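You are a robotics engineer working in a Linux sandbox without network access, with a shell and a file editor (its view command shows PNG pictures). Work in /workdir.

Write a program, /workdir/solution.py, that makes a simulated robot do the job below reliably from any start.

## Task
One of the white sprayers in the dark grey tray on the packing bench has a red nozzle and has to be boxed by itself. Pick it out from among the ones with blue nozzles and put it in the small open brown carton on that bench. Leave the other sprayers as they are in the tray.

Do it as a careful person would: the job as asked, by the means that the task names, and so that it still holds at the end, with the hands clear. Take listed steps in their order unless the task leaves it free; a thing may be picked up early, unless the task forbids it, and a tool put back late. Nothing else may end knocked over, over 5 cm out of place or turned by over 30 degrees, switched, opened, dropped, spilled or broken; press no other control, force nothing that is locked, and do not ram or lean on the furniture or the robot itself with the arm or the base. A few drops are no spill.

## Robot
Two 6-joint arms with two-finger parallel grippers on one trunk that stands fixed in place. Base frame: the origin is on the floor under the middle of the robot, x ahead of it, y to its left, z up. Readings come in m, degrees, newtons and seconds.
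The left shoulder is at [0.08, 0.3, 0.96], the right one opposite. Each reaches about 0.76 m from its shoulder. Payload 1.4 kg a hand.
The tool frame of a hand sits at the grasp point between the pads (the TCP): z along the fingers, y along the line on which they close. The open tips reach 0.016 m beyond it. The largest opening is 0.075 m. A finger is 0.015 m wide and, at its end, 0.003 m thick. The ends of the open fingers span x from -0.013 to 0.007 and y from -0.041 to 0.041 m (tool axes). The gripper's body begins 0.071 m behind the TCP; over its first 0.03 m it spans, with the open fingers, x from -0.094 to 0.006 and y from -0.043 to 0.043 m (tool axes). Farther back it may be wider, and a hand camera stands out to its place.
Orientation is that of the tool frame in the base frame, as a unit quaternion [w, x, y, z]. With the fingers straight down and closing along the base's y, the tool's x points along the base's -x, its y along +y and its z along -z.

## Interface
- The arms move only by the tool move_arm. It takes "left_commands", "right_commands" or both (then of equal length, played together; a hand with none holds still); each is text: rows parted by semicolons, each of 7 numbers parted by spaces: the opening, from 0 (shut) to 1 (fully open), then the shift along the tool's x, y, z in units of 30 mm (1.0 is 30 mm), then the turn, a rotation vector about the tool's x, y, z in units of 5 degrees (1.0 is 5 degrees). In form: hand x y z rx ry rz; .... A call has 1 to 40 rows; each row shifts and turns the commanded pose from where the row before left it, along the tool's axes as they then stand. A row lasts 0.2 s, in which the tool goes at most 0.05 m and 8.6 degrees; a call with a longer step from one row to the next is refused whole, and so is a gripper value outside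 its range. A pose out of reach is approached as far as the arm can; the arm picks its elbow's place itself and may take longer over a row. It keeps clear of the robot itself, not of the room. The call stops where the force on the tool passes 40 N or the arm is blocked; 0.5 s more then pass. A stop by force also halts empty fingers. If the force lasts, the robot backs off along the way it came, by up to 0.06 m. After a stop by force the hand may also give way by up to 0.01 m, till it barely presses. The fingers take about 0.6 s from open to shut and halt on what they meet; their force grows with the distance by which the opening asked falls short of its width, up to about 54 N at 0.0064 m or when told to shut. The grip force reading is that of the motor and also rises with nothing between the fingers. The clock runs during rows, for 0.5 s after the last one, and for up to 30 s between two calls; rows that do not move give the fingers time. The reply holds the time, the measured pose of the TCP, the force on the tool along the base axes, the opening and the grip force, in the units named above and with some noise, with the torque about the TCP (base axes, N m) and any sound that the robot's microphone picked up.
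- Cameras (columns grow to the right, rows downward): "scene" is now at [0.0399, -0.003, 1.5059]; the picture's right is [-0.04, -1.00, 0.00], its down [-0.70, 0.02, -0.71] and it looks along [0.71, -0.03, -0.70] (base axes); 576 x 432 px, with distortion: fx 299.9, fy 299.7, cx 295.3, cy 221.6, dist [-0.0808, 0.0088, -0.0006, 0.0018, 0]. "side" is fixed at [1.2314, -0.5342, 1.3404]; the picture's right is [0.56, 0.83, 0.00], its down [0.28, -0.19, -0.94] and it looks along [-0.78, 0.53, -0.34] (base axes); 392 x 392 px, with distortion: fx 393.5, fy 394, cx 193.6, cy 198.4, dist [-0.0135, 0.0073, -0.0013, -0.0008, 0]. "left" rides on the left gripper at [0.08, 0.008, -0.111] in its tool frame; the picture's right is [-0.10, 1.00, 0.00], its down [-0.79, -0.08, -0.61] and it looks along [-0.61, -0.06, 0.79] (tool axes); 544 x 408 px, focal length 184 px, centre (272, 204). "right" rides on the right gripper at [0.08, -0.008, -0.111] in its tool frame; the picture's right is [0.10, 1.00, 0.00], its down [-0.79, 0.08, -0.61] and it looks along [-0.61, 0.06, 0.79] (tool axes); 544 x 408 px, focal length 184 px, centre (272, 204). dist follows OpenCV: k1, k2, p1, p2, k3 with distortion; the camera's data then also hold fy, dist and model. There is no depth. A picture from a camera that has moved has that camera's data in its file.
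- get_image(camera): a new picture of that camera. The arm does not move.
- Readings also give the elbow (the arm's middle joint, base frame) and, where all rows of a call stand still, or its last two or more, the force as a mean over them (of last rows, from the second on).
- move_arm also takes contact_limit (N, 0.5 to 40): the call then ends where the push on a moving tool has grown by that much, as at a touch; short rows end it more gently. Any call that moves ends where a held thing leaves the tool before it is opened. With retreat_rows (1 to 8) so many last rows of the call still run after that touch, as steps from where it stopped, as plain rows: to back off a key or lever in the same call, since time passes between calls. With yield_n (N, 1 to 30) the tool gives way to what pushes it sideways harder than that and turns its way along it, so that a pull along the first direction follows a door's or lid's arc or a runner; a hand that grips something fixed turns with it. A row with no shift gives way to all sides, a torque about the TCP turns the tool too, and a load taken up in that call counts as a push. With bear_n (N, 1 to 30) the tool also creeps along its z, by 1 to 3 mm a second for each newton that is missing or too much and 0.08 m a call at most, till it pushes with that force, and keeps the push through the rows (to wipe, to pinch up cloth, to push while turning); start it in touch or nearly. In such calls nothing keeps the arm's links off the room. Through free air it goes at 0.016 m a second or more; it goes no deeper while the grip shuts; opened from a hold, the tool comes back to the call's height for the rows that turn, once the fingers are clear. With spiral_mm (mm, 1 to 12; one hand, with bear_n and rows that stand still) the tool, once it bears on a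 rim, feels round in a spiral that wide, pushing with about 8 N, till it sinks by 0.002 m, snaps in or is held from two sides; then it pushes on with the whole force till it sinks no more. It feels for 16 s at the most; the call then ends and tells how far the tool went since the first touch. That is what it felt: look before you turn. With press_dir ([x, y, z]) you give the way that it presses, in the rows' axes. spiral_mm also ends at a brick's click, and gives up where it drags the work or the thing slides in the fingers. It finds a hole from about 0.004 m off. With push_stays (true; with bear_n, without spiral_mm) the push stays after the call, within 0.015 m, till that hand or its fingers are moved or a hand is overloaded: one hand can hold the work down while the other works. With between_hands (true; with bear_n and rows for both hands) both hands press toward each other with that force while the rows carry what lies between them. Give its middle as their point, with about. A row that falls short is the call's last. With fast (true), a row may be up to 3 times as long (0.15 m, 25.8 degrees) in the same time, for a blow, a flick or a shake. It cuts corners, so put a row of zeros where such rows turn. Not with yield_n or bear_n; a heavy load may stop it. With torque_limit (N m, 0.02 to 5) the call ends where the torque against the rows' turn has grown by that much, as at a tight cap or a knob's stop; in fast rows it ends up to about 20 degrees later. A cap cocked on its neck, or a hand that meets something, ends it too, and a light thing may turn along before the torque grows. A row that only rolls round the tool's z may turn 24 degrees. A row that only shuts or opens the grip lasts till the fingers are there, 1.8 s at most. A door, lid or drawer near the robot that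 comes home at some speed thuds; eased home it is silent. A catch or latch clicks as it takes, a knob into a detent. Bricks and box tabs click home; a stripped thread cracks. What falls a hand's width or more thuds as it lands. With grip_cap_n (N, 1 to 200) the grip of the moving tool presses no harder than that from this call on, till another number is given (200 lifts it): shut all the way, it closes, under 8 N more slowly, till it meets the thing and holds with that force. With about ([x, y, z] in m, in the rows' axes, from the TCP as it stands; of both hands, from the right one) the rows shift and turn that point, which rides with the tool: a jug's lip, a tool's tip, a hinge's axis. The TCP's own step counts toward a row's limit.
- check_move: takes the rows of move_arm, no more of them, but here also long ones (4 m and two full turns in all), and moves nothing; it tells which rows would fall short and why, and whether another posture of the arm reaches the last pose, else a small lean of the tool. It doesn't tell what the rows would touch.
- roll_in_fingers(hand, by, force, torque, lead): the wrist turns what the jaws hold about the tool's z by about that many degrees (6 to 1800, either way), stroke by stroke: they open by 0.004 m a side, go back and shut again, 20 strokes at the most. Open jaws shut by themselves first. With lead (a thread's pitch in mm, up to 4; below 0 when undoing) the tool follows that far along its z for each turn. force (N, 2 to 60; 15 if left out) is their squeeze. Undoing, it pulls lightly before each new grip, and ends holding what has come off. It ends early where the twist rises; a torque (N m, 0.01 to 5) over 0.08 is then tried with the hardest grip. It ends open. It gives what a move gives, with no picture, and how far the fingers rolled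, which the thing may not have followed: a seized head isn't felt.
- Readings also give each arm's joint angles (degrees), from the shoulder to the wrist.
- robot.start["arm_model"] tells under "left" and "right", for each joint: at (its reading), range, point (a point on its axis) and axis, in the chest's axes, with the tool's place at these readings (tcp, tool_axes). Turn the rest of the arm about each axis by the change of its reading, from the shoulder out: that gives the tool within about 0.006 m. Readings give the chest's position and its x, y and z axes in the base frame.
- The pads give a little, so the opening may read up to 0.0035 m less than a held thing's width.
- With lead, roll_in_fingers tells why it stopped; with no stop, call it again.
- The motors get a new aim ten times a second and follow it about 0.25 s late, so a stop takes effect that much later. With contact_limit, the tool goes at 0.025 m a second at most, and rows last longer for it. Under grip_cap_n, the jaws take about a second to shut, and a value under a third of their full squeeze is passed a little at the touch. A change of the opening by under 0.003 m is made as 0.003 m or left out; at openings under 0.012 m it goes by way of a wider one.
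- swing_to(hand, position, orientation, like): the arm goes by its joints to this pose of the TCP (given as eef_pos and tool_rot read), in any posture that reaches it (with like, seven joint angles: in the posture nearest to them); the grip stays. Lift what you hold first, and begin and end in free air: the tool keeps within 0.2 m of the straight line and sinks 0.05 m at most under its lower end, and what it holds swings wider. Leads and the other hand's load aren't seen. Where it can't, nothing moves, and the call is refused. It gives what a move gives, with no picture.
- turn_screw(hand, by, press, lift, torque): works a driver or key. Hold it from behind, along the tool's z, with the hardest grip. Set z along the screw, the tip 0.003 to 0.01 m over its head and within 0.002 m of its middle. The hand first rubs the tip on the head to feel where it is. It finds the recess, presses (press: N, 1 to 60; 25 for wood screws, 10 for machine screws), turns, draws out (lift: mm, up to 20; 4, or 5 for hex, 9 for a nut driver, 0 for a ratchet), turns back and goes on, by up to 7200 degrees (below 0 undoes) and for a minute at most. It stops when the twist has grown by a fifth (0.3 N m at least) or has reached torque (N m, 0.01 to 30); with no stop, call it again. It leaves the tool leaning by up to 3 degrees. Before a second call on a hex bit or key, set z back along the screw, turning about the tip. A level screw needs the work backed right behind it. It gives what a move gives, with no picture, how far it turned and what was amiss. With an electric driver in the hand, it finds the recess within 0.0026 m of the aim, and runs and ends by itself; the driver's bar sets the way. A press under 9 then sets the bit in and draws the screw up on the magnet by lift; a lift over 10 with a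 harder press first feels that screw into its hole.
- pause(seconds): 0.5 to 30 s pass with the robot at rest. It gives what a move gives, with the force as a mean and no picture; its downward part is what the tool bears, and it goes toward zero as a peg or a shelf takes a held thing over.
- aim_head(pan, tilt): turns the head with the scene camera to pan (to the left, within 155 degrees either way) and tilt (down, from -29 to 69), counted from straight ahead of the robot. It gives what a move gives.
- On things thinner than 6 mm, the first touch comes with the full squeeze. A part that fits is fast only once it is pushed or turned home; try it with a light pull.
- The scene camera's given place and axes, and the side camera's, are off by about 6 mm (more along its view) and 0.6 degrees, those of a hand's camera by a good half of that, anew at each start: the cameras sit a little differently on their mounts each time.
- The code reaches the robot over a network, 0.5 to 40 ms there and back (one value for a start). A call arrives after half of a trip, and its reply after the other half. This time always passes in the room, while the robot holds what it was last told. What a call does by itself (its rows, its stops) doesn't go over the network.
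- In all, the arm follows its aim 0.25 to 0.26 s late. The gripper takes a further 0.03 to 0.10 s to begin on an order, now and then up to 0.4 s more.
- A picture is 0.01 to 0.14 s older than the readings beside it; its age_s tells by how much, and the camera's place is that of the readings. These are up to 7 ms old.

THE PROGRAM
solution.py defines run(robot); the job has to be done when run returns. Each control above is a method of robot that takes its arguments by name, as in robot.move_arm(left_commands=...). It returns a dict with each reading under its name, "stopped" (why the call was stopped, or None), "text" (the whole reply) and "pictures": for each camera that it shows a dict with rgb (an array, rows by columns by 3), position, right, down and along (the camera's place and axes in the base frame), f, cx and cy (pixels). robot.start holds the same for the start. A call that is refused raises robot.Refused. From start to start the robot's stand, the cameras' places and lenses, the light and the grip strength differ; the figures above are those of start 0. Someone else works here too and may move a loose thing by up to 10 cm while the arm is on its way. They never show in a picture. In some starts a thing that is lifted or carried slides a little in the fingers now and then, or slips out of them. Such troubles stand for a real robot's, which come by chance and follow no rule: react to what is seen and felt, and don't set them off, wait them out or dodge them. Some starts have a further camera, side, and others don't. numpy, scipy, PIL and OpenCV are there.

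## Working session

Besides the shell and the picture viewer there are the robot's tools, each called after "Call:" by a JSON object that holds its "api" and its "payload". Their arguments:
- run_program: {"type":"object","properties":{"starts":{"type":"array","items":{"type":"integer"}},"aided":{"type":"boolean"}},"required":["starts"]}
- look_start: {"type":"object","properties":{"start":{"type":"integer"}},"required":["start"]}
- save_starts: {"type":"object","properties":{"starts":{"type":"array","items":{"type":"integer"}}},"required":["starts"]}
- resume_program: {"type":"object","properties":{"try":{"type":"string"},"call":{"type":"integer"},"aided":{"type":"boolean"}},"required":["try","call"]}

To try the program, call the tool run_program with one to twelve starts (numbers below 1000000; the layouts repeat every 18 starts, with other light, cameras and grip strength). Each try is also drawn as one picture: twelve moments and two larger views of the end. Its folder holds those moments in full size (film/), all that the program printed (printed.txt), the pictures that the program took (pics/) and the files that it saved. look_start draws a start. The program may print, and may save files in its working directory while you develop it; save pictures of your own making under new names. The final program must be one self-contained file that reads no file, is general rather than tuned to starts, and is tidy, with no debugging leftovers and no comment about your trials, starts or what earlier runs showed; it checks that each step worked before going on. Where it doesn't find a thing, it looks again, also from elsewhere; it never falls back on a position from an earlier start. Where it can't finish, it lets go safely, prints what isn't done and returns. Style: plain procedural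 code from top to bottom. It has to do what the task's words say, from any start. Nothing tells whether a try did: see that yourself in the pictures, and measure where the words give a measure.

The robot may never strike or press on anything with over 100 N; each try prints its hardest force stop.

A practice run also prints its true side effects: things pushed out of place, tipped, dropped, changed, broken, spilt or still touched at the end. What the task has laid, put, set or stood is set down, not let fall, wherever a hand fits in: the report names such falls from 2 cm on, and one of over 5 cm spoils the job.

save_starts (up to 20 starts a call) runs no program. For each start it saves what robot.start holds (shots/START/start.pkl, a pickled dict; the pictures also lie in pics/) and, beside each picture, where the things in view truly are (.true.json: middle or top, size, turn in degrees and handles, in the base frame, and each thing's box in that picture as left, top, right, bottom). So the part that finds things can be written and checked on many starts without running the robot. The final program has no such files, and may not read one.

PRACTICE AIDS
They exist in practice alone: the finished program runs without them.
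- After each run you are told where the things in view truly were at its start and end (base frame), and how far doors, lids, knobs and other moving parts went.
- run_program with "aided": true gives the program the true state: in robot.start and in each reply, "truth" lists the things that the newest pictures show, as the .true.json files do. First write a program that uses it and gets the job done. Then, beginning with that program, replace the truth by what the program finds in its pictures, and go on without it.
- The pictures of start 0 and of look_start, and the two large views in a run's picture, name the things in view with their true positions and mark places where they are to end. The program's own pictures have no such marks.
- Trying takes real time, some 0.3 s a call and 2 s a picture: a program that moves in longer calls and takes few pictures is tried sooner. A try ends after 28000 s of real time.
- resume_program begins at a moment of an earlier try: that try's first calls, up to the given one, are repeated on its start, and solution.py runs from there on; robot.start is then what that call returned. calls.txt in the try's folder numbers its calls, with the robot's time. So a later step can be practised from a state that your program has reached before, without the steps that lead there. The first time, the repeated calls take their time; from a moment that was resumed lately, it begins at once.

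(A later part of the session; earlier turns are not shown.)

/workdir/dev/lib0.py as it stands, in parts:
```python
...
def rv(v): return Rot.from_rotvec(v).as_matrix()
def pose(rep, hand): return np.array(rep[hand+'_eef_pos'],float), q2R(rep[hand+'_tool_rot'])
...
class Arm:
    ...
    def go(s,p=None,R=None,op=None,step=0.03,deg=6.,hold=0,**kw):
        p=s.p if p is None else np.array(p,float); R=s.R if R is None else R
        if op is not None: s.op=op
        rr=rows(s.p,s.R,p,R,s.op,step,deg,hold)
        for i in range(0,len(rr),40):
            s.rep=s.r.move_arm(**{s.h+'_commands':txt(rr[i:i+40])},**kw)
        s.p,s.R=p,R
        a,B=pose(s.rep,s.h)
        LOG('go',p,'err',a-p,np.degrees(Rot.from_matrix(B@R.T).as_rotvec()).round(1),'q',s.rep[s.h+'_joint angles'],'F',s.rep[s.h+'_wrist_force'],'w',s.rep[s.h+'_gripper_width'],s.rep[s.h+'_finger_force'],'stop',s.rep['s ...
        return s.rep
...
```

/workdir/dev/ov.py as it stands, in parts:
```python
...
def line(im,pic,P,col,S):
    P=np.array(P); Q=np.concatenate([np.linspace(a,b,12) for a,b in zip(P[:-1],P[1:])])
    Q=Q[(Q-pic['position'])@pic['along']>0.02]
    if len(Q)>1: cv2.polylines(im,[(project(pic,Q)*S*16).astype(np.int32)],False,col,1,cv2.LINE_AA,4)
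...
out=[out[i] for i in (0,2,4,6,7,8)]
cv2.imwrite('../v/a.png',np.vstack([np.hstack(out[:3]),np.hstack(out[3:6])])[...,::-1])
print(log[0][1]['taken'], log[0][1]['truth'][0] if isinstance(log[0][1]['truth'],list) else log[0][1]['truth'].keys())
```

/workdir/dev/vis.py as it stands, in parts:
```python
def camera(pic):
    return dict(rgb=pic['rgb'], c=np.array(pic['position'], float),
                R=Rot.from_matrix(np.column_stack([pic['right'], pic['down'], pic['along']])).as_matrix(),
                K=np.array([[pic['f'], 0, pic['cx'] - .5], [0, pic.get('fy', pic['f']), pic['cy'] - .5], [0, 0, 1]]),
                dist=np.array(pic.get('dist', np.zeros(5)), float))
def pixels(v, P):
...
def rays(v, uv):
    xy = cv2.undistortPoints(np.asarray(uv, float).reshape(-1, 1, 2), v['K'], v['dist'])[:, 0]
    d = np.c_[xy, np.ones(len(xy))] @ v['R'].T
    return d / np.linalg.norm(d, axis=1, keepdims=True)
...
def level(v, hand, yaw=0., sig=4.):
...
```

```bash
cd /workdir/dev; cat > t.py <<'EOF'
exec(open('lib0.py').read()); exec(open('vis.py').read())
out=[]
for f,tag in [('../runs/003_start0/log.pkl','side'),('../runs/004_start3/log.pkl','look'),('../runs/004_start3/log.pkl','look2'),('../runs/004_start6/log.pkl','look2')]:
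    log=pickle.load(open(f,'rb'))
    r=[r for t,c,r,m in log if t==tag and c=='left'][0]
    v=camera(r['pictures']['left']); x,q,n=level(v,1); v['R']=rv(x)@v['R']
    t=[t for t in r['truth'] if t['name'].startswith('red')][0]; c=t['centre']
    u,w=np.meshgrid(np.linspace(0.11,-0.11,881),np.linspace(0.15,-0.02,681))
    P=np.stack([c[0]-0.035*u,c[1]+u,0.884+w],-1)
    uv=pixels(v,P).astype(np.float32); A=cv2.remap(v['rgb'],uv[...,0],uv[...,1],cv2.INTER_CUBIC)
    for k in range(-10,11,2):
        x=int((0.11-k/100)*4000); cv2.line(A,(x,0),(x,800),(0,160,0),1); cv2.putText(A,str(k),(x+2,12),0,.45,(255,255,0))
    for k in range(0,15,2):
        y=int((0.15-k/100)*4000); cv2.line(A,(0,y),(1040,y),(0,160,0),1); cv2.putText(A,str(k),(2,y-2),0,.45,(255,255,0))
    out.append(A); print(v['c']-c)
cv2.imwrite('../v/a.png',cv2.resize(np.vstack([np.hstack(out[:2]),np.hstack(out[2:])])[...,::-1],None,fx=.85,fy=.85,interpolation=cv2.INTER_AREA))
EOF
python3 t.py
```

```text
[-0.2863  0.0146  0.1351]
[-0.2068 -0.0099  0.2461]
[-0.1802  0.0284  0.1656]
[-0.1792  0.0284  0.1633]
```

View /workdir/v/a.png

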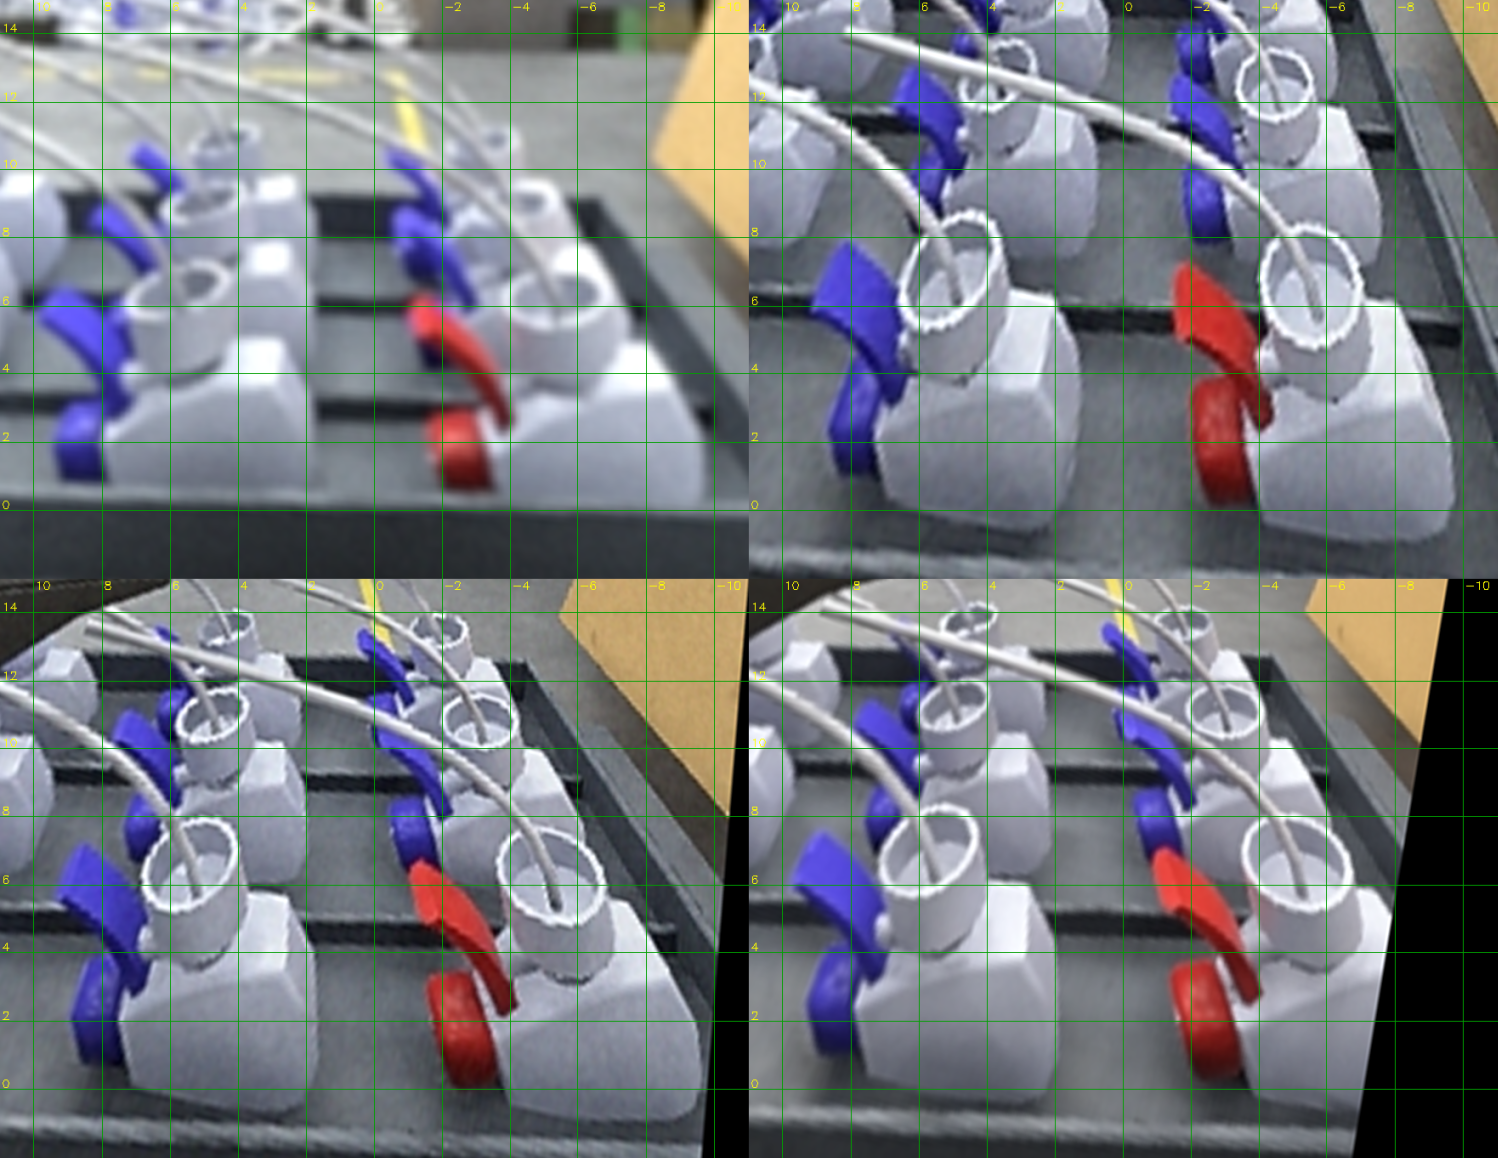

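```bash
cd /workdir/dev; cat > fit.py <<'EOF'
def chain(pts, n):
    pts = np.array(pts, float)
    s = np.r_[0, np.cumsum(np.linalg.norm(np.diff(pts, axis=0), axis=1))]
    return CubicSpline(s, pts)(np.linspace(0, s[-1], n))
from scipy.interpolate import CubicSpline
def build(T=[(-5.3,6.4),(-3.9,8.6),(-1.9,10.2),(1,11.5),(5,12.8),(9.2,13.85)], noz=(-2.5,1.6,1.0,1.4), trig=[(-3.7,2.7),(-2.8,4.4),(-1.4,5.7)], tw=.6):
    tube = chain([(u,0,w) for u,w in T], 36) / 100
    a = np.arange(8) * np.pi / 4
    red = [(noz[0]+s*noz[3]*.4, noz[2]*.85*np.cos(b), noz[1]+noz[2]*.85*np.sin(b)) for s in (-1,1) for b in a] + [(noz[0],0,noz[1])]
    red += [(u, n, w) for u,w in chain(trig, 7) for n in (-tw*.9,0,tw*.9)]
    return tube, np.array(red) / 100
TUBE3, RED = build()
WHITE = np.array([(u,0,w) for u,w in [(-4.5,1),(-6,.8),(-7.5,.8),(-8.5,1.8),(-7,2.2),(-5.5,2.2),(-7.8,3.2),(-6,3.6),(-5.6,5),(-6.4,5),(-4.8,4.8)]]) / 100
ANCHOR = RED.mean(0)

def colours(v):
    rgb = v['rgb'].astype(np.float32)
    grey = rgb.mean(2)
    plain = (np.ptp(rgb, axis=2) < .3 * grey) & (grey > 50) & (grey < 235)
    rgb *= grey[plain].mean() / rgb[plain].mean(0)
    r, g, b = cv2.split(cv2.GaussianBlur(rgb, (0, 0), .6))
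    v['red'] = np.clip(((r - np.maximum(g, b) - 1.5 * np.maximum(g - b, 0)) / (r + 25) - .12) / .25, 0, 1)
    v['tan'] = np.clip(((np.minimum(r, 1.5*g) - b) / (r + 20) - .12) / .15, 0, 1) * (g > .52 * r) * (r > .98*g) * (g - b > .25*(r-b))
    v['grey'] = np.minimum(np.minimum(r, g), b)
    v['plain'] = np.clip((.45 - (np.maximum(r, b) - v['grey']) / (np.maximum(r, b) + 20)) / .2, 0, 1)
    return v

def red_spots(v):
    mask = (v['red'] > .5).astype(np.uint8)
    n, lab = cv2.connectedComponents(cv2.dilate(mask, np.ones((5, 5), np.uint8)))
    out = []
    for k in range(1, n):
        y, x = np.nonzero((lab == k) & (mask > 0))
        if len(x) >= 10: out.append(np.c_[x, y].astype(float))
    return out

def prepare(v, spot, dist):
    scale = v['K'][0,0] / dist / np.cos(np.arccos(rays(v, spot.mean(0))[0] @ v['R'][:,2])) ** .5 / 1000   # px per mm
    v['px'] = scale
    v['spot'] = spot[np.linspace(0, len(spot) - 1, min(len(spot), 30)).astype(int)]
    white = np.percentile(v['grey'][max(0,int(spot[:,1].mean()-60*scale)):int(spot[:,1].mean()+60*scale), max(0,int(spot[:,0].mean()-60*scale)):int(spot[:,0].mean()+60*scale)], 90)
    v['white'] = np.clip((v['grey'] / white - .35) / .25, 0, 1) * v['plain']
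    g = cv2.GaussianBlur(np.log(v['grey'] + 20), (0, 0), .6)
    h, w = g.shape
    maps = []
    for a in np.arange(8) * np.pi / 8:
        def at(along, across):
            return cv2.warpAffine(g, np.float32([[1,0,along*np.cos(a)-across*np.sin(a)],[0,1,along*np.sin(a)+across*np.cos(a)]]), (w,h), borderMode=cv2.BORDER_REPLICATE)
        best = 0
        for r in (max(2., 3 * scale), max(2.5, 6 * scale)):
            c, l, q = [(at(-2, s) + at(0, s) + at(2, s)) / 3 for s in (0, -r, r)]
            best = np.maximum(best, np.maximum(np.minimum(c - l, c - q), .4 * np.minimum(l - c, q - c)))
        maps.append(np.tanh(np.maximum(best, 0) / .12) * v['white'])
    v['ridge'] = [np.array([cv2.GaussianBlur(m, (0, 0), s) for m in maps]) * k for s, k in ((max(1.5, 4 * scale), 2), (max(.7, 1.2 * scale), 1.2))]
    return v

def lookup(img, uv, k=None):
    h, w = img.shape[-2:]
    x, y = np.clip(uv[..., 0], 0, w - 1.001), np.clip(uv[..., 1], 0, h - 1.001)
    i, j = y.astype(int), x.astype(int)
    fy, fx = y - i, x - j
    n = i * w + j + (0 if k is None else k * h * w)
    f = img.ravel()
    return (f[n] * (1 - fx) + f[n + 1] * fx) * (1 - fy) + (f[n + w] * (1 - fx) + f[n + w + 1] * fx) * fy, (x == uv[..., 0]) & (y == uv[..., 1])

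def likeness(v, A, S, fine, parts=False):
    def put(P): return pixels(v, A[:, None] + np.einsum('nij,mj->nmi', S, P - ANCHOR))
    t = put(np.vstack([TUBE3, TUBE3[-1] + np.arange(1, 5)[:, None] * (TUBE3[-1] - TUBE3[-2]) * .8]))
    d = np.gradient(t, axis=1)
    k = np.round(np.arctan2(d[..., 1], d[..., 0]) / (np.pi / 8)).astype(int) % 8
    val, seen = lookup(v['ridge'][fine], t, k)
    val = np.where(seen, val, .25)
    tube = val[:, :-4].mean(1) - val[:, -4:].sum(1) / 36
    r = put(RED)
    val, seen = lookup(v['red'], r)
    cover = np.where(seen, val, .6).mean(1)
    gap = np.sqrt(((r[:, :, None] - v['spot']) ** 2).sum(3).min(1))
    full = np.exp(-(gap / (1 + v['px'] * (4 if fine else 7))) ** 2).mean(1)
    val, seen = lookup(v['white'], put(WHITE))
    body = np.where(seen, val, .7).mean(1)
    if parts: return np.array([tube, cover, full, body]).T
    return tube + .5 * cover + .7 * full + .3 * body

def refine(views, A, S, spread, cost=lambda A, S: 0, n=300, rounds=22):
    rng = np.random.default_rng(0)
    mean, C = np.zeros(6), np.diag(np.square(spread))
    for i in range(rounds):
        X = rng.multivariate_normal(mean, C, n); X[0] = mean
        a, s = A + X[:, :3], Rot.from_rotvec(X[:, 3:]).as_matrix() @ S
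        sc = np.mean([likeness(v, a, s, int(i >= rounds // 3)) for v in views], 0) - cost(a, s)
        top = np.argsort(-sc)[:n // 8]
        D = X[top] - mean
        mean, C = X[top].mean(0), .35 * C + .65 * D.T @ D / len(top)
    return sc[top[0]], a[top[0]], s[top[0]]
EOF
cat > t.py <<'EOF'
exec(open('lib0.py').read()); exec(open('vis.py').read()); exec(open('fit.py').read())
import sys
def load(s,tags):
    log=pickle.load(open(f'../runs/004_start{s}/log.pkl','rb')); V=[]
    for tag in tags:
        r,m=[(r,m) for t,c,r,m in log if t==tag and c=='left'][0]
        v=colours(camera(r['pictures']['left'])); x,q,n=level(v,1); v['R']=rv(x)@v['R']; v['E']=x; v['pose']=pose(m,'left')
        t=[t for t in log[0][2]['truth']+log[1][2]['truth'] if t['name'].startswith('red')][0]
        S=rv([0,0,np.radians(t['yaw']+180)]); A=np.r_[t['centre'][:2],.884]+S@ANCHOR
        sp=min(red_spots(v),key=lambda p:np.linalg.norm(p.mean(0)-pixels(v,A)))
        V.append(prepare(v,sp,np.linalg.norm(A-v['c'])))
    return V,A,S
def draw(v,A,S,k=2):
    im=cv2.resize(v['rgb'],None,fx=k,fy=k,interpolation=cv2.INTER_CUBIC)
    for P,col in((TUBE3,(0,200,0)),(RED,(0,255,255)),(WHITE,(255,0,255))):
        for p in pixels(v,A+(P-ANCHOR)@S.T): cv2.circle(im,tuple(((p+.5)*k-.5).round().astype(int)),1,col,-1)
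    return im
G0=np.array([.068,0,.133])
if __name__=='__main__':
  ims=[]
  for s in range(1,13):
    V,A,S=load(s,['look','look2','pre','at']); o=[]
    up=lambda a,s:(1-s[:,2,2])*20
    t=time.time()
    for vs in ([V[0]],[V[1]],[V[2]],V[:2],V[:3],V[1:]):
        sc,a,R=refine(vs,A,S,[.008]*3+[.03,.03,.06],up)
        o.append('%.2f %s'%(sc,' '.join('%3.0f'%x for x in (a+R@(G0-ANCHOR)-A-S@(G0-ANCHOR))*1000)))
        if len(vs)==3 and vs[0] is V[0]:
            ang=np.degrees(Rot.from_matrix(R@S.T).as_rotvec()).round(1)
            if s in(3,7): ims+=[draw(v,a,R)[:480,400:900] for v in vs]
    print(s,'|'.join(o),ang)
  print(time.time()-t)
  cv2.imwrite('../v/a.png',np.vstack([np.hstack(ims[:3]),np.hstack(ims[3:])])[...,::-1])
EOF
python3 t.py
```

```text
1 2.23  10  -2 -10|2.11   6  -6  -7|2.14   2  -2  -2|2.14   7  -2  -7|2.11   2  -5  -3|2.02  -4  -2   0 [ 1.3 -0.7 -0.7]
2 2.27  -2   2  -3|2.04   2   3  -8|2.16  -3   2  -3|2.15   3   1  -8|2.11  -0  -0  -5|2.02  -3   1  -3 [1.6 0.  0.5]
3 2.21  16  -7 -12|2.14  14  -3 -10|2.18  11  -5  -9|2.16  16  -5 -11|2.15  15  -6 -10|2.06  12  -4  -8 [ 0.6  0.1 -1. ]
4 2.17  13  -7 -11|2.08  13  -5  -8|2.12   5  -5  -4|2.09   6  -7  -4|2.08   8  -6  -6|2.03  10  -5  -6 [ 0.2 -0.1 -1.2]
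5 2.24  15  -5 -14|2.13  10  -4  -9|2.04  13  -5 -10|2.17  14  -6 -13|2.10  11  -6 -11|2.05  11  -5 -10 [ 1.  -0.5 -0.2]
6 2.27  16  -3  -8|2.13  12  -2  -2|2.05   6  -2   1|2.19  10  -3  -2|2.13   9  -2  -1|2.01   6  -1   1 [ 0.5 -0.  -0.7]
7 2.24  -1   5   1|2.06   8   1  -8|1.98  -8   5   3|2.14   4   4  -4|2.03  -0   1  -1|1.96  -5   3   1 [ 1.1  0.1 -0.3]
8 2.28  18  -6  -9|2.16  20  -7  -9|2.20   9  -2  -1|2.20  15  -7  -6|2.16  13  -6  -4|2.08  11  -2  -2 [ 1.5 -0.6 -0.1]
9 2.23  -3  -9 -17|2.17   9 -16 -27|2.06 -14  -5 -11|2.18  -1 -10 -19|2.11  -3 -10 -17|2.02  -5  -7 -16 [ 0.5 -0.4 -0.9]
10 2.24  23  -4 -15|2.17  15   2  -5|2.20   9  -2  -3|2.16  15  -3  -7|2.14  12  -3  -5|2.12  12  -2  -4 [ 0.8  0.3 -0.3]
11 2.19  22  -6 -13|2.16  13  -2  -3|2.10  12  -3  -2|2.12  13  -6  -4|2.10  12  -5  -3|2.03  10  -3  -1 [ 0.4 -0.8 -1.1]
12 2.21   2   3  -2|2.14  10  -1  -8|2.09  -0   7   1|2.17   2   2  -2|2.11   1   2  -1|2.04  -1   3   0 [ 1.  -0.1 -0.2]
2.7127537727355957
```

View /workdir/v/a.png

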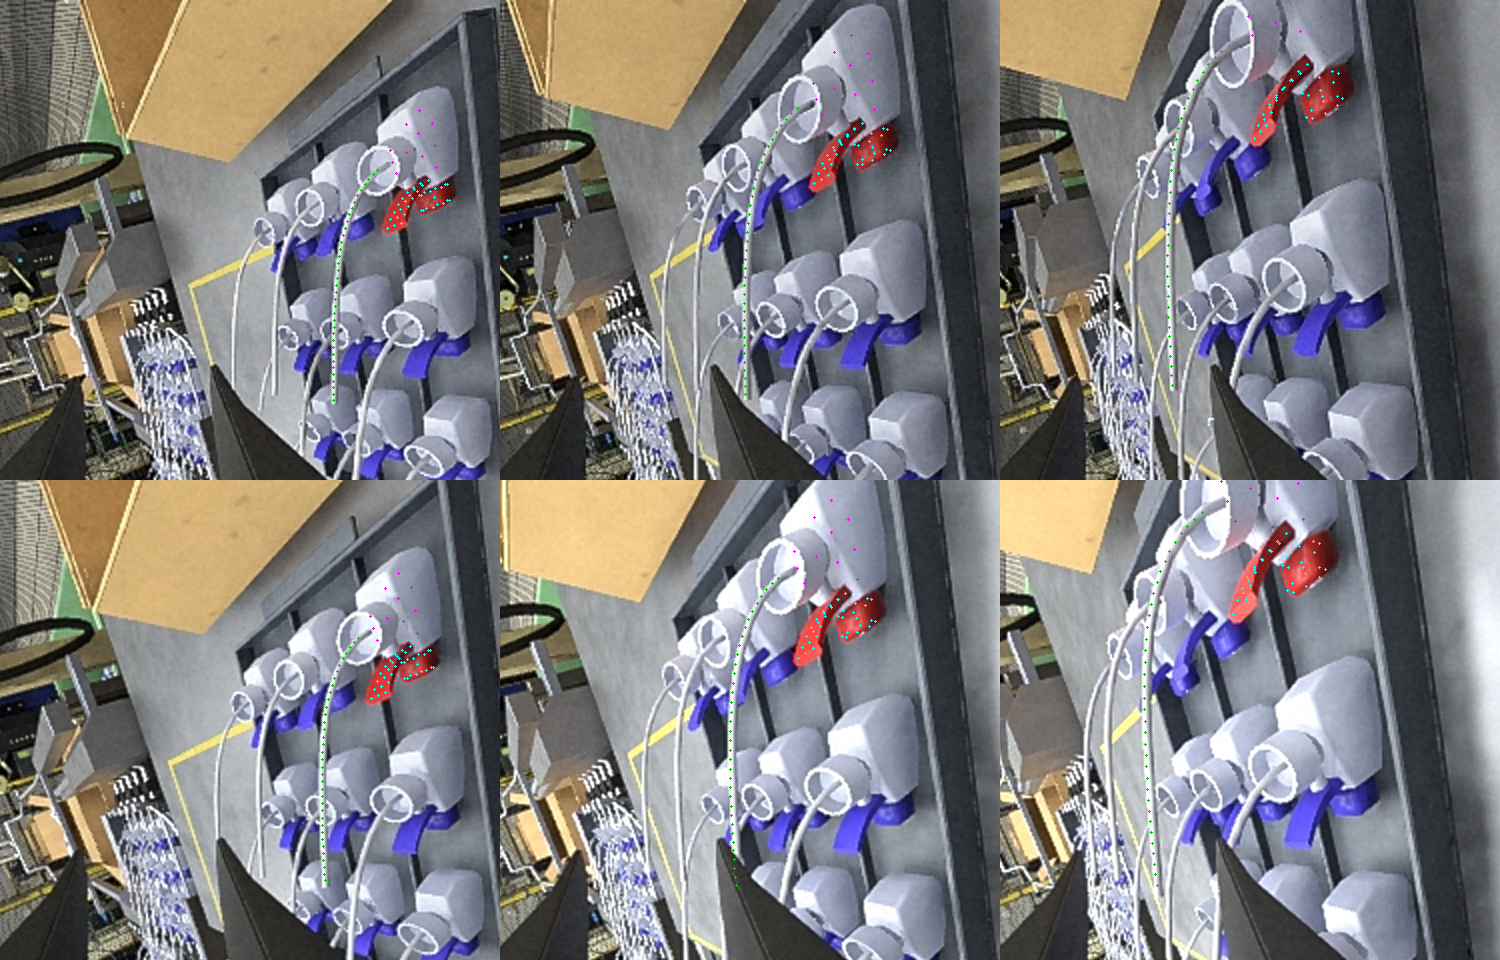

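```bash
cd /workdir; ls; ls dev runs | head -100
```

```text
dev
pics
runs
shots
solution.py
start0
v
dev:
e1.py
e2.py
e3.py
e4.py
fit.py
geo0.py
lib0.py
mont.py
ov.py
plan0.py
plan1.py
rect.py
t.py
vis.py

runs:
002_start0
003_start0
004_start1
004_start10
004_start11
004_start12
004_start2
004_start3
004_start4
004_start5
004_start6
004_start7
004_start8
004_start9
005_start10
```

```bash
cd /workdir/dev; cat lib0.py; echo ------; cat geo0.py; echo ------; cat e3.py
```

```text
import numpy as np, cv2, pickle, time
from scipy.spatial.transform import Rotation as Rot
from scipy.optimize import least_squares
np.set_printoptions(precision=4, suppress=True, linewidth=160)

def LOG(*a): print(*a,file=open('log.txt','a'))
def unit(v):
    v = np.asarray(v, float); return v/np.linalg.norm(v)
def q2R(q): return Rot.from_quat([q[1],q[2],q[3],q[0]]).as_matrix()
def R2q(R):
    x,y,z,w = Rot.from_matrix(R).as_quat(); return [w,x,y,z]
def rv(v): return Rot.from_rotvec(v).as_matrix()
def pose(rep, hand): return np.array(rep[hand+'_eef_pos'],float), q2R(rep[hand+'_tool_rot'])
def frame(z, x):
    z=unit(z); x=unit(np.asarray(x,float)-z*np.dot(x,z)); return np.column_stack([x,np.cross(z,x),z])
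IDX=[0,1,3,4,5,6]
def fk(start, hand, q, pts=False):
    m=start['arm_model'][hand]; c=np.array(start['chest position'])
    R=np.eye(3); t=np.zeros(3); P=[]
    for k,i in enumerate(IDX):
        p=np.array(m['point'][i]); P.append(R@p+t+c)
        Ri=rv(unit(m['axis'][i])*np.radians(q[k]-m['at'][i]))
        t=t+R@(p-Ri@p); R=R@Ri
    out=(R@np.array(m['tcp'])+t+c, R@np.array(m['tool_axes']).T)
    return out+(P,) if pts else out
def ik(start, hand, p, R, q0=None):
    m=start['arm_model'][hand]; rg=np.array(m['range'])[IDX]
    q0=np.array(m['at'])[IDX] if q0 is None else np.clip(q0,rg[:,0]+.1,rg[:,1]-.1)
    def f(q):
        a,B=fk(start,hand,q); return np.r_[(a-p)*5,Rot.from_matrix(B@R.T).as_rotvec()]
    r=least_squares(f,q0,bounds=(rg[:,0],rg[:,1]),x_scale=30)
    return r.x, np.linalg.norm(r.fun)
def rows(p0,R0,p1,R1,op,step=0.03,deg=6.,hold=0):
    w=Rot.from_matrix(R0.T@R1).as_rotvec()
    n=int(max(1,np.ceil(np.linalg.norm(p1-p0)/step),np.ceil(np.degrees(np.linalg.norm(w))/deg)))
    out=[]
    for i in range(n):
        Ri=R0@rv(w*i/n); d=Ri.T@(p1-p0)/n
        out.append([op,*(d/0.03),*(np.degrees(w)/n/5)])
    out+= [[op,0,0,0,0,0,0]]*hold
    return out
def txt(r): return '; '.join(' '.join(f'{v:.4f}' for v in a) for a in r)
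class Arm:
    def __init__(s,robot,hand):
        s.r=robot; s.h=hand; s.p,s.R=pose(robot.start,hand); s.op=1.; s.rep=robot.start
    def go(s,p=None,R=None,op=None,step=0.03,deg=6.,hold=0,**kw):
        p=s.p if p is None else np.array(p,float); R=s.R if R is None else R
        if op is not None: s.op=op
        rr=rows(s.p,s.R,p,R,s.op,step,deg,hold)
        for i in range(0,len(rr),40):
            s.rep=s.r.move_arm(**{s.h+'_commands':txt(rr[i:i+40])},**kw)
        s.p,s.R=p,R
        a,B=pose(s.rep,s.h)
        LOG('go',p,'err',a-p,np.degrees(Rot.from_matrix(B@R.T).as_rotvec()).round(1),'q',s.rep[s.h+'_joint angles'],'F',s.rep[s.h+'_wrist_force'],'w',s.rep[s.h+'_gripper_width'],s.rep[s.h+'_finger_force'],'stop',s.rep['stopped'],'t',s.rep['time_s'],list(s.rep.get('pictures',{})))
        return s.rep
def tool(tilt,az,roll):
    # tilt from straight down toward azimuth az; roll 0 = camera toward the robot, +90 = camera to the left
    t,a=np.radians(tilt),np.radians(az)
    z=np.array([np.sin(t)*np.cos(a),np.sin(t)*np.sin(a),-np.cos(t)])
    x=np.array([-np.cos(t)*np.cos(a),-np.cos(t)*np.sin(a),-np.sin(t)])
    return frame(z,x)@rv([0,0,np.radians(roll)])
def project(pic, P):
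    P=np.asarray(P,float); d=P-pic['position']
    z=d@pic['along']; x=d@pic['right']/z; y=d@pic['down']/z
    if 'dist' in pic:
        k1,k2,p1,p2,k3=pic['dist']; r=x*x+y*y; s=1+r*(k1+r*(k2+r*k3))
        x,y=x*s+2*p1*x*y+p2*(r+2*x*x), y*s+p1*(r+2*y*y)+2*p2*x*y
    return np.stack([pic['f']*x+pic['cx'],pic.get('fy',pic['f'])*y+pic['cy']],-1)
def sample(pic,P,img=None):
    uv=project(pic,P).astype(np.float32)
    return cv2.remap(pic['rgb'] if img is None else img,uv[...,0]-.5,uv[...,1]-.5,cv2.INTER_CUBIC)
------
TUBE=np.array([(-5.8,5.0),(-5.3,6.6),(-4.0,8.3),(-2,9.8),(0,11.0),(2,11.8),(4,12.4),(6,13.0),(9.3,13.9)])/100
# sprayer frame: x=u (to tip), y=n, z=w
HEAD=np.array([(u,n,w) for u,w in [(-.085,0),(-.094,.02),(-.085,.04),(-.035,0),(-.018,.005),(-.015,.053),(-.07,.062)] for n in (-.012,.012)])
SP=np.vstack([HEAD,[(u,0,w) for u,w in TUBE]])
def handpts(w):
    P=[]
    for z,xm,t in [(0.016,-.013,.003),(-.005,-.02,.008),(-.025,-.035,.013),(-.045,-.06,.018),(-.061,-.094,.021)]:
        for x in np.linspace(xm,.007,4):
            for s in(-1,1): P.append((x,s*(w/2+t),z))
    for x in np.linspace(-.094,.006,6):
        for y in np.linspace(-.043,.043,5):
            for z in(-.071,-.086,-.101): P.append((x,y,z))
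    for a in np.arange(8)*np.pi/4:
        for z in (-.12,-.15,-.18,-.21,-.24): P.append((-.044+.033*np.cos(a),.033*np.sin(a),z))
    for a in(-1,1):
        for b in(-1,1):
            for c in(-1,1): P.append((.087+.014*a,.008+.014*b,-.12+.014*c))
    for x in (0,.02,.04,.06): P.append((x,.008,-.125))
    return np.array(P)
HP=handpts(0.03)
def reach(p,R,sy=0.3):
    # closed form: wrist-pitch joint place
    j6=p+R@np.array([-.0436,0,-.1666]); d=j6[:2]-[.06,sy]; r=np.linalg.norm(d); e=np.r_[d/r,0]; n=np.array([-e[1],e[0],0])
    z=R[:,2]; zp=z-n*(z@n); zp/=np.linalg.norm(zp)
    j5=j6-.0738*zp; v=j5-(np.array([.06,sy,.96])+.02*e)
    ax=np.cross(n,zp)
    roll=np.degrees(np.arctan2(R[:,0]@np.cross(z,ax),R[:,0]@ax))
    return .516-np.linalg.norm(v),roll
def wall(P,c):
    q=np.abs(P[:,:2]-c)-[.13,.165]; out=q.max(1)
    h=np.where(out>0,np.maximum(out-np.clip((1.035-P[:,2])*.42,0,.05),0),np.maximum(-out-.008,0))
    return np.hypot(h,np.maximum(P[:,2]-1.034,0))
def grasp(side,alpha,beta,ug=.068):
    t=unit([1,0,.275]); g=np.array([ug,0,.130+(ug-.06)*.275])
    dn=np.cross(t,[0,1,0]); dn*=-np.sign(dn[2])
    z=dn*np.cos(alpha)+np.array([0,-1,0])*np.sin(alpha)
    z=z*np.cos(beta)-t*np.sin(beta)
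    R=frame(z,t*side); return g+R[:,2]*0.003,R

def seat(v,h,floor):
    S=rv([0,0,v[2]])@rv([v[4],0,0])@rv([0,-v[3],0])
    return np.array([v[0],v[1],floor+h-(SP@S.T)[:,2].min()]),S
def margins(o,S,g,G,c,sy):
    p,R=o+S@g,S@G
    rm,roll=reach(p,R,sy)
    P=SP@S.T+o
    ins=-(np.abs(P[:,:2]-c)-[.122,.157]).max(1)
    ins=ins+np.maximum(P[:,2]-1.04,0)
    H=HP@R.T+p
    q=(np.abs(H[:,:2]-c)-[.126,.161]).max(1)
    cl=np.maximum(np.abs(q+.0)-.004-np.where(q>0,np.clip((1.035-H[:,2])*.42,0,.05),0),0)
    cl=np.hypot(cl,np.maximum(H[:,2]-1.034,0))+np.minimum(H[:,2]-1.034,0)*(q>0)*.5
    return np.array([ins.min(),rm+.01,cl.min(),(116-abs(roll))*.004])
def plan(g,G,c,sy=.3):
    def poses(v):
        return [seat(v[:5]*(1-t)+v[5:]*t,0.18*t,.886) for t in np.linspace(0,1,6)]
    def res(v):
        M=np.array([margins(o,S,g,G,c,sy) for o,S in poses(v)])
        o,S=poses(v)[0]
        up=SP@rv([0,0,v[2]]).T; up=up+(o+S@SP[0])-up[0]
        M=np.r_[M.ravel(),-(np.abs(up[:,:2]-c)-[.122,.157]).max()]
        return np.r_[np.exp(-(M-.03)/.012),v[3]*1.5,v[4]*4,(v[5:]-v[:5])*[2,2,.5,.5,.5]]
    best=min((least_squares(res,np.r_[c[0]-.04,c[1]+.04,y,.5,0,c[0]-.04,c[1]+.07,y,.2,0],x_scale=[.02,.02,.2,.2,.2]*2,max_nfev=60) for y in (1.1,1.5)),key=lambda r:r.cost)
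    P=poses(best.x)
    LOG('plan',best.x[:2],np.degrees(best.x[2:5]).round(),best.x[5:7],np.degrees(best.x[7:]).round(),np.array([margins(o,S,g,G,c,sy) for o,S in P]).min(0))
    return [(o+S@g,S@G) for o,S in P]
------
def run(robot):
    log=[]; T={}
    def upd(r):
        for t in r['truth']: T[t['name']]=t
    def shot(tag,*cams):
        for c in cams:
            r=robot.get_image(camera=c); log.append((tag,c,r,L.rep)); upd(r)
        t=T['red tipped sprayer']; LOG('##',tag,t['centre'],t['yaw'],t['tilt'],t['foot_top_z'],T['small carton near flap']['pivot'],T['small carton near flap']['axis'])
    upd(robot.start)
    L=Arm(robot,'left')
    g,G=grasp(-1,np.radians(70),np.radians(30))
    def target():
        t=T['red tipped sprayer']; S=rv([0,0,np.radians(t['yaw']+180)]); o=np.r_[t['centre'][:2],.884]
        return o+S@g,S@G
    L.go([0.30,0.3,1.0])
    p,R=target()
    L.go([0.33,0.3,1.12],tool(45,0,0)); shot('start','scene')
    L.go(p-R[:,2]*.09+[0,-.08,.11],R,op=.7); shot('look','left','scene')
    p,R=target()
    L.go(p-R[:,2]*.06+[0,-.03,.04],R); shot('look2','left')
    p,R=target()
    L.go(p-R[:,2]*.04,R); shot('pre','left','scene')
    p,R=target()
    L.go(p-R[:,2]*.04,R)
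    L.go(p,R,step=.015,hold=1); shot('at','left','scene')
    L.go(op=0,hold=3,grip_cap_n=25); shot('shut','left')
    L.go(p+[-.005,0,.06],step=.015); shot('lift','left','scene')
    f=T['small carton near flap']; c=np.array(f['pivot'][:2])+[.132,0]
    P=plan(g,G,c)
    L.go(p+[-.03,0,.19]); shot('high','scene','left')
    L.go(*P[-1]); shot('over','left','scene','right')
    for q in P[-2:0:-1]: L.go(*q,step=.02)
    
    L.go(*P[0],step=.01,hold=1); shot('down','left','scene')
    L.go(op=.4,hold=2); 
    L.go(L.p-L.R[:,2]*.05+[0,0,.01],step=.01); shot('back','left','scene')
    L.go([.35,.2,1.15]); shot('end','scene')
    pickle.dump(log,open('log.pkl','wb'))
```

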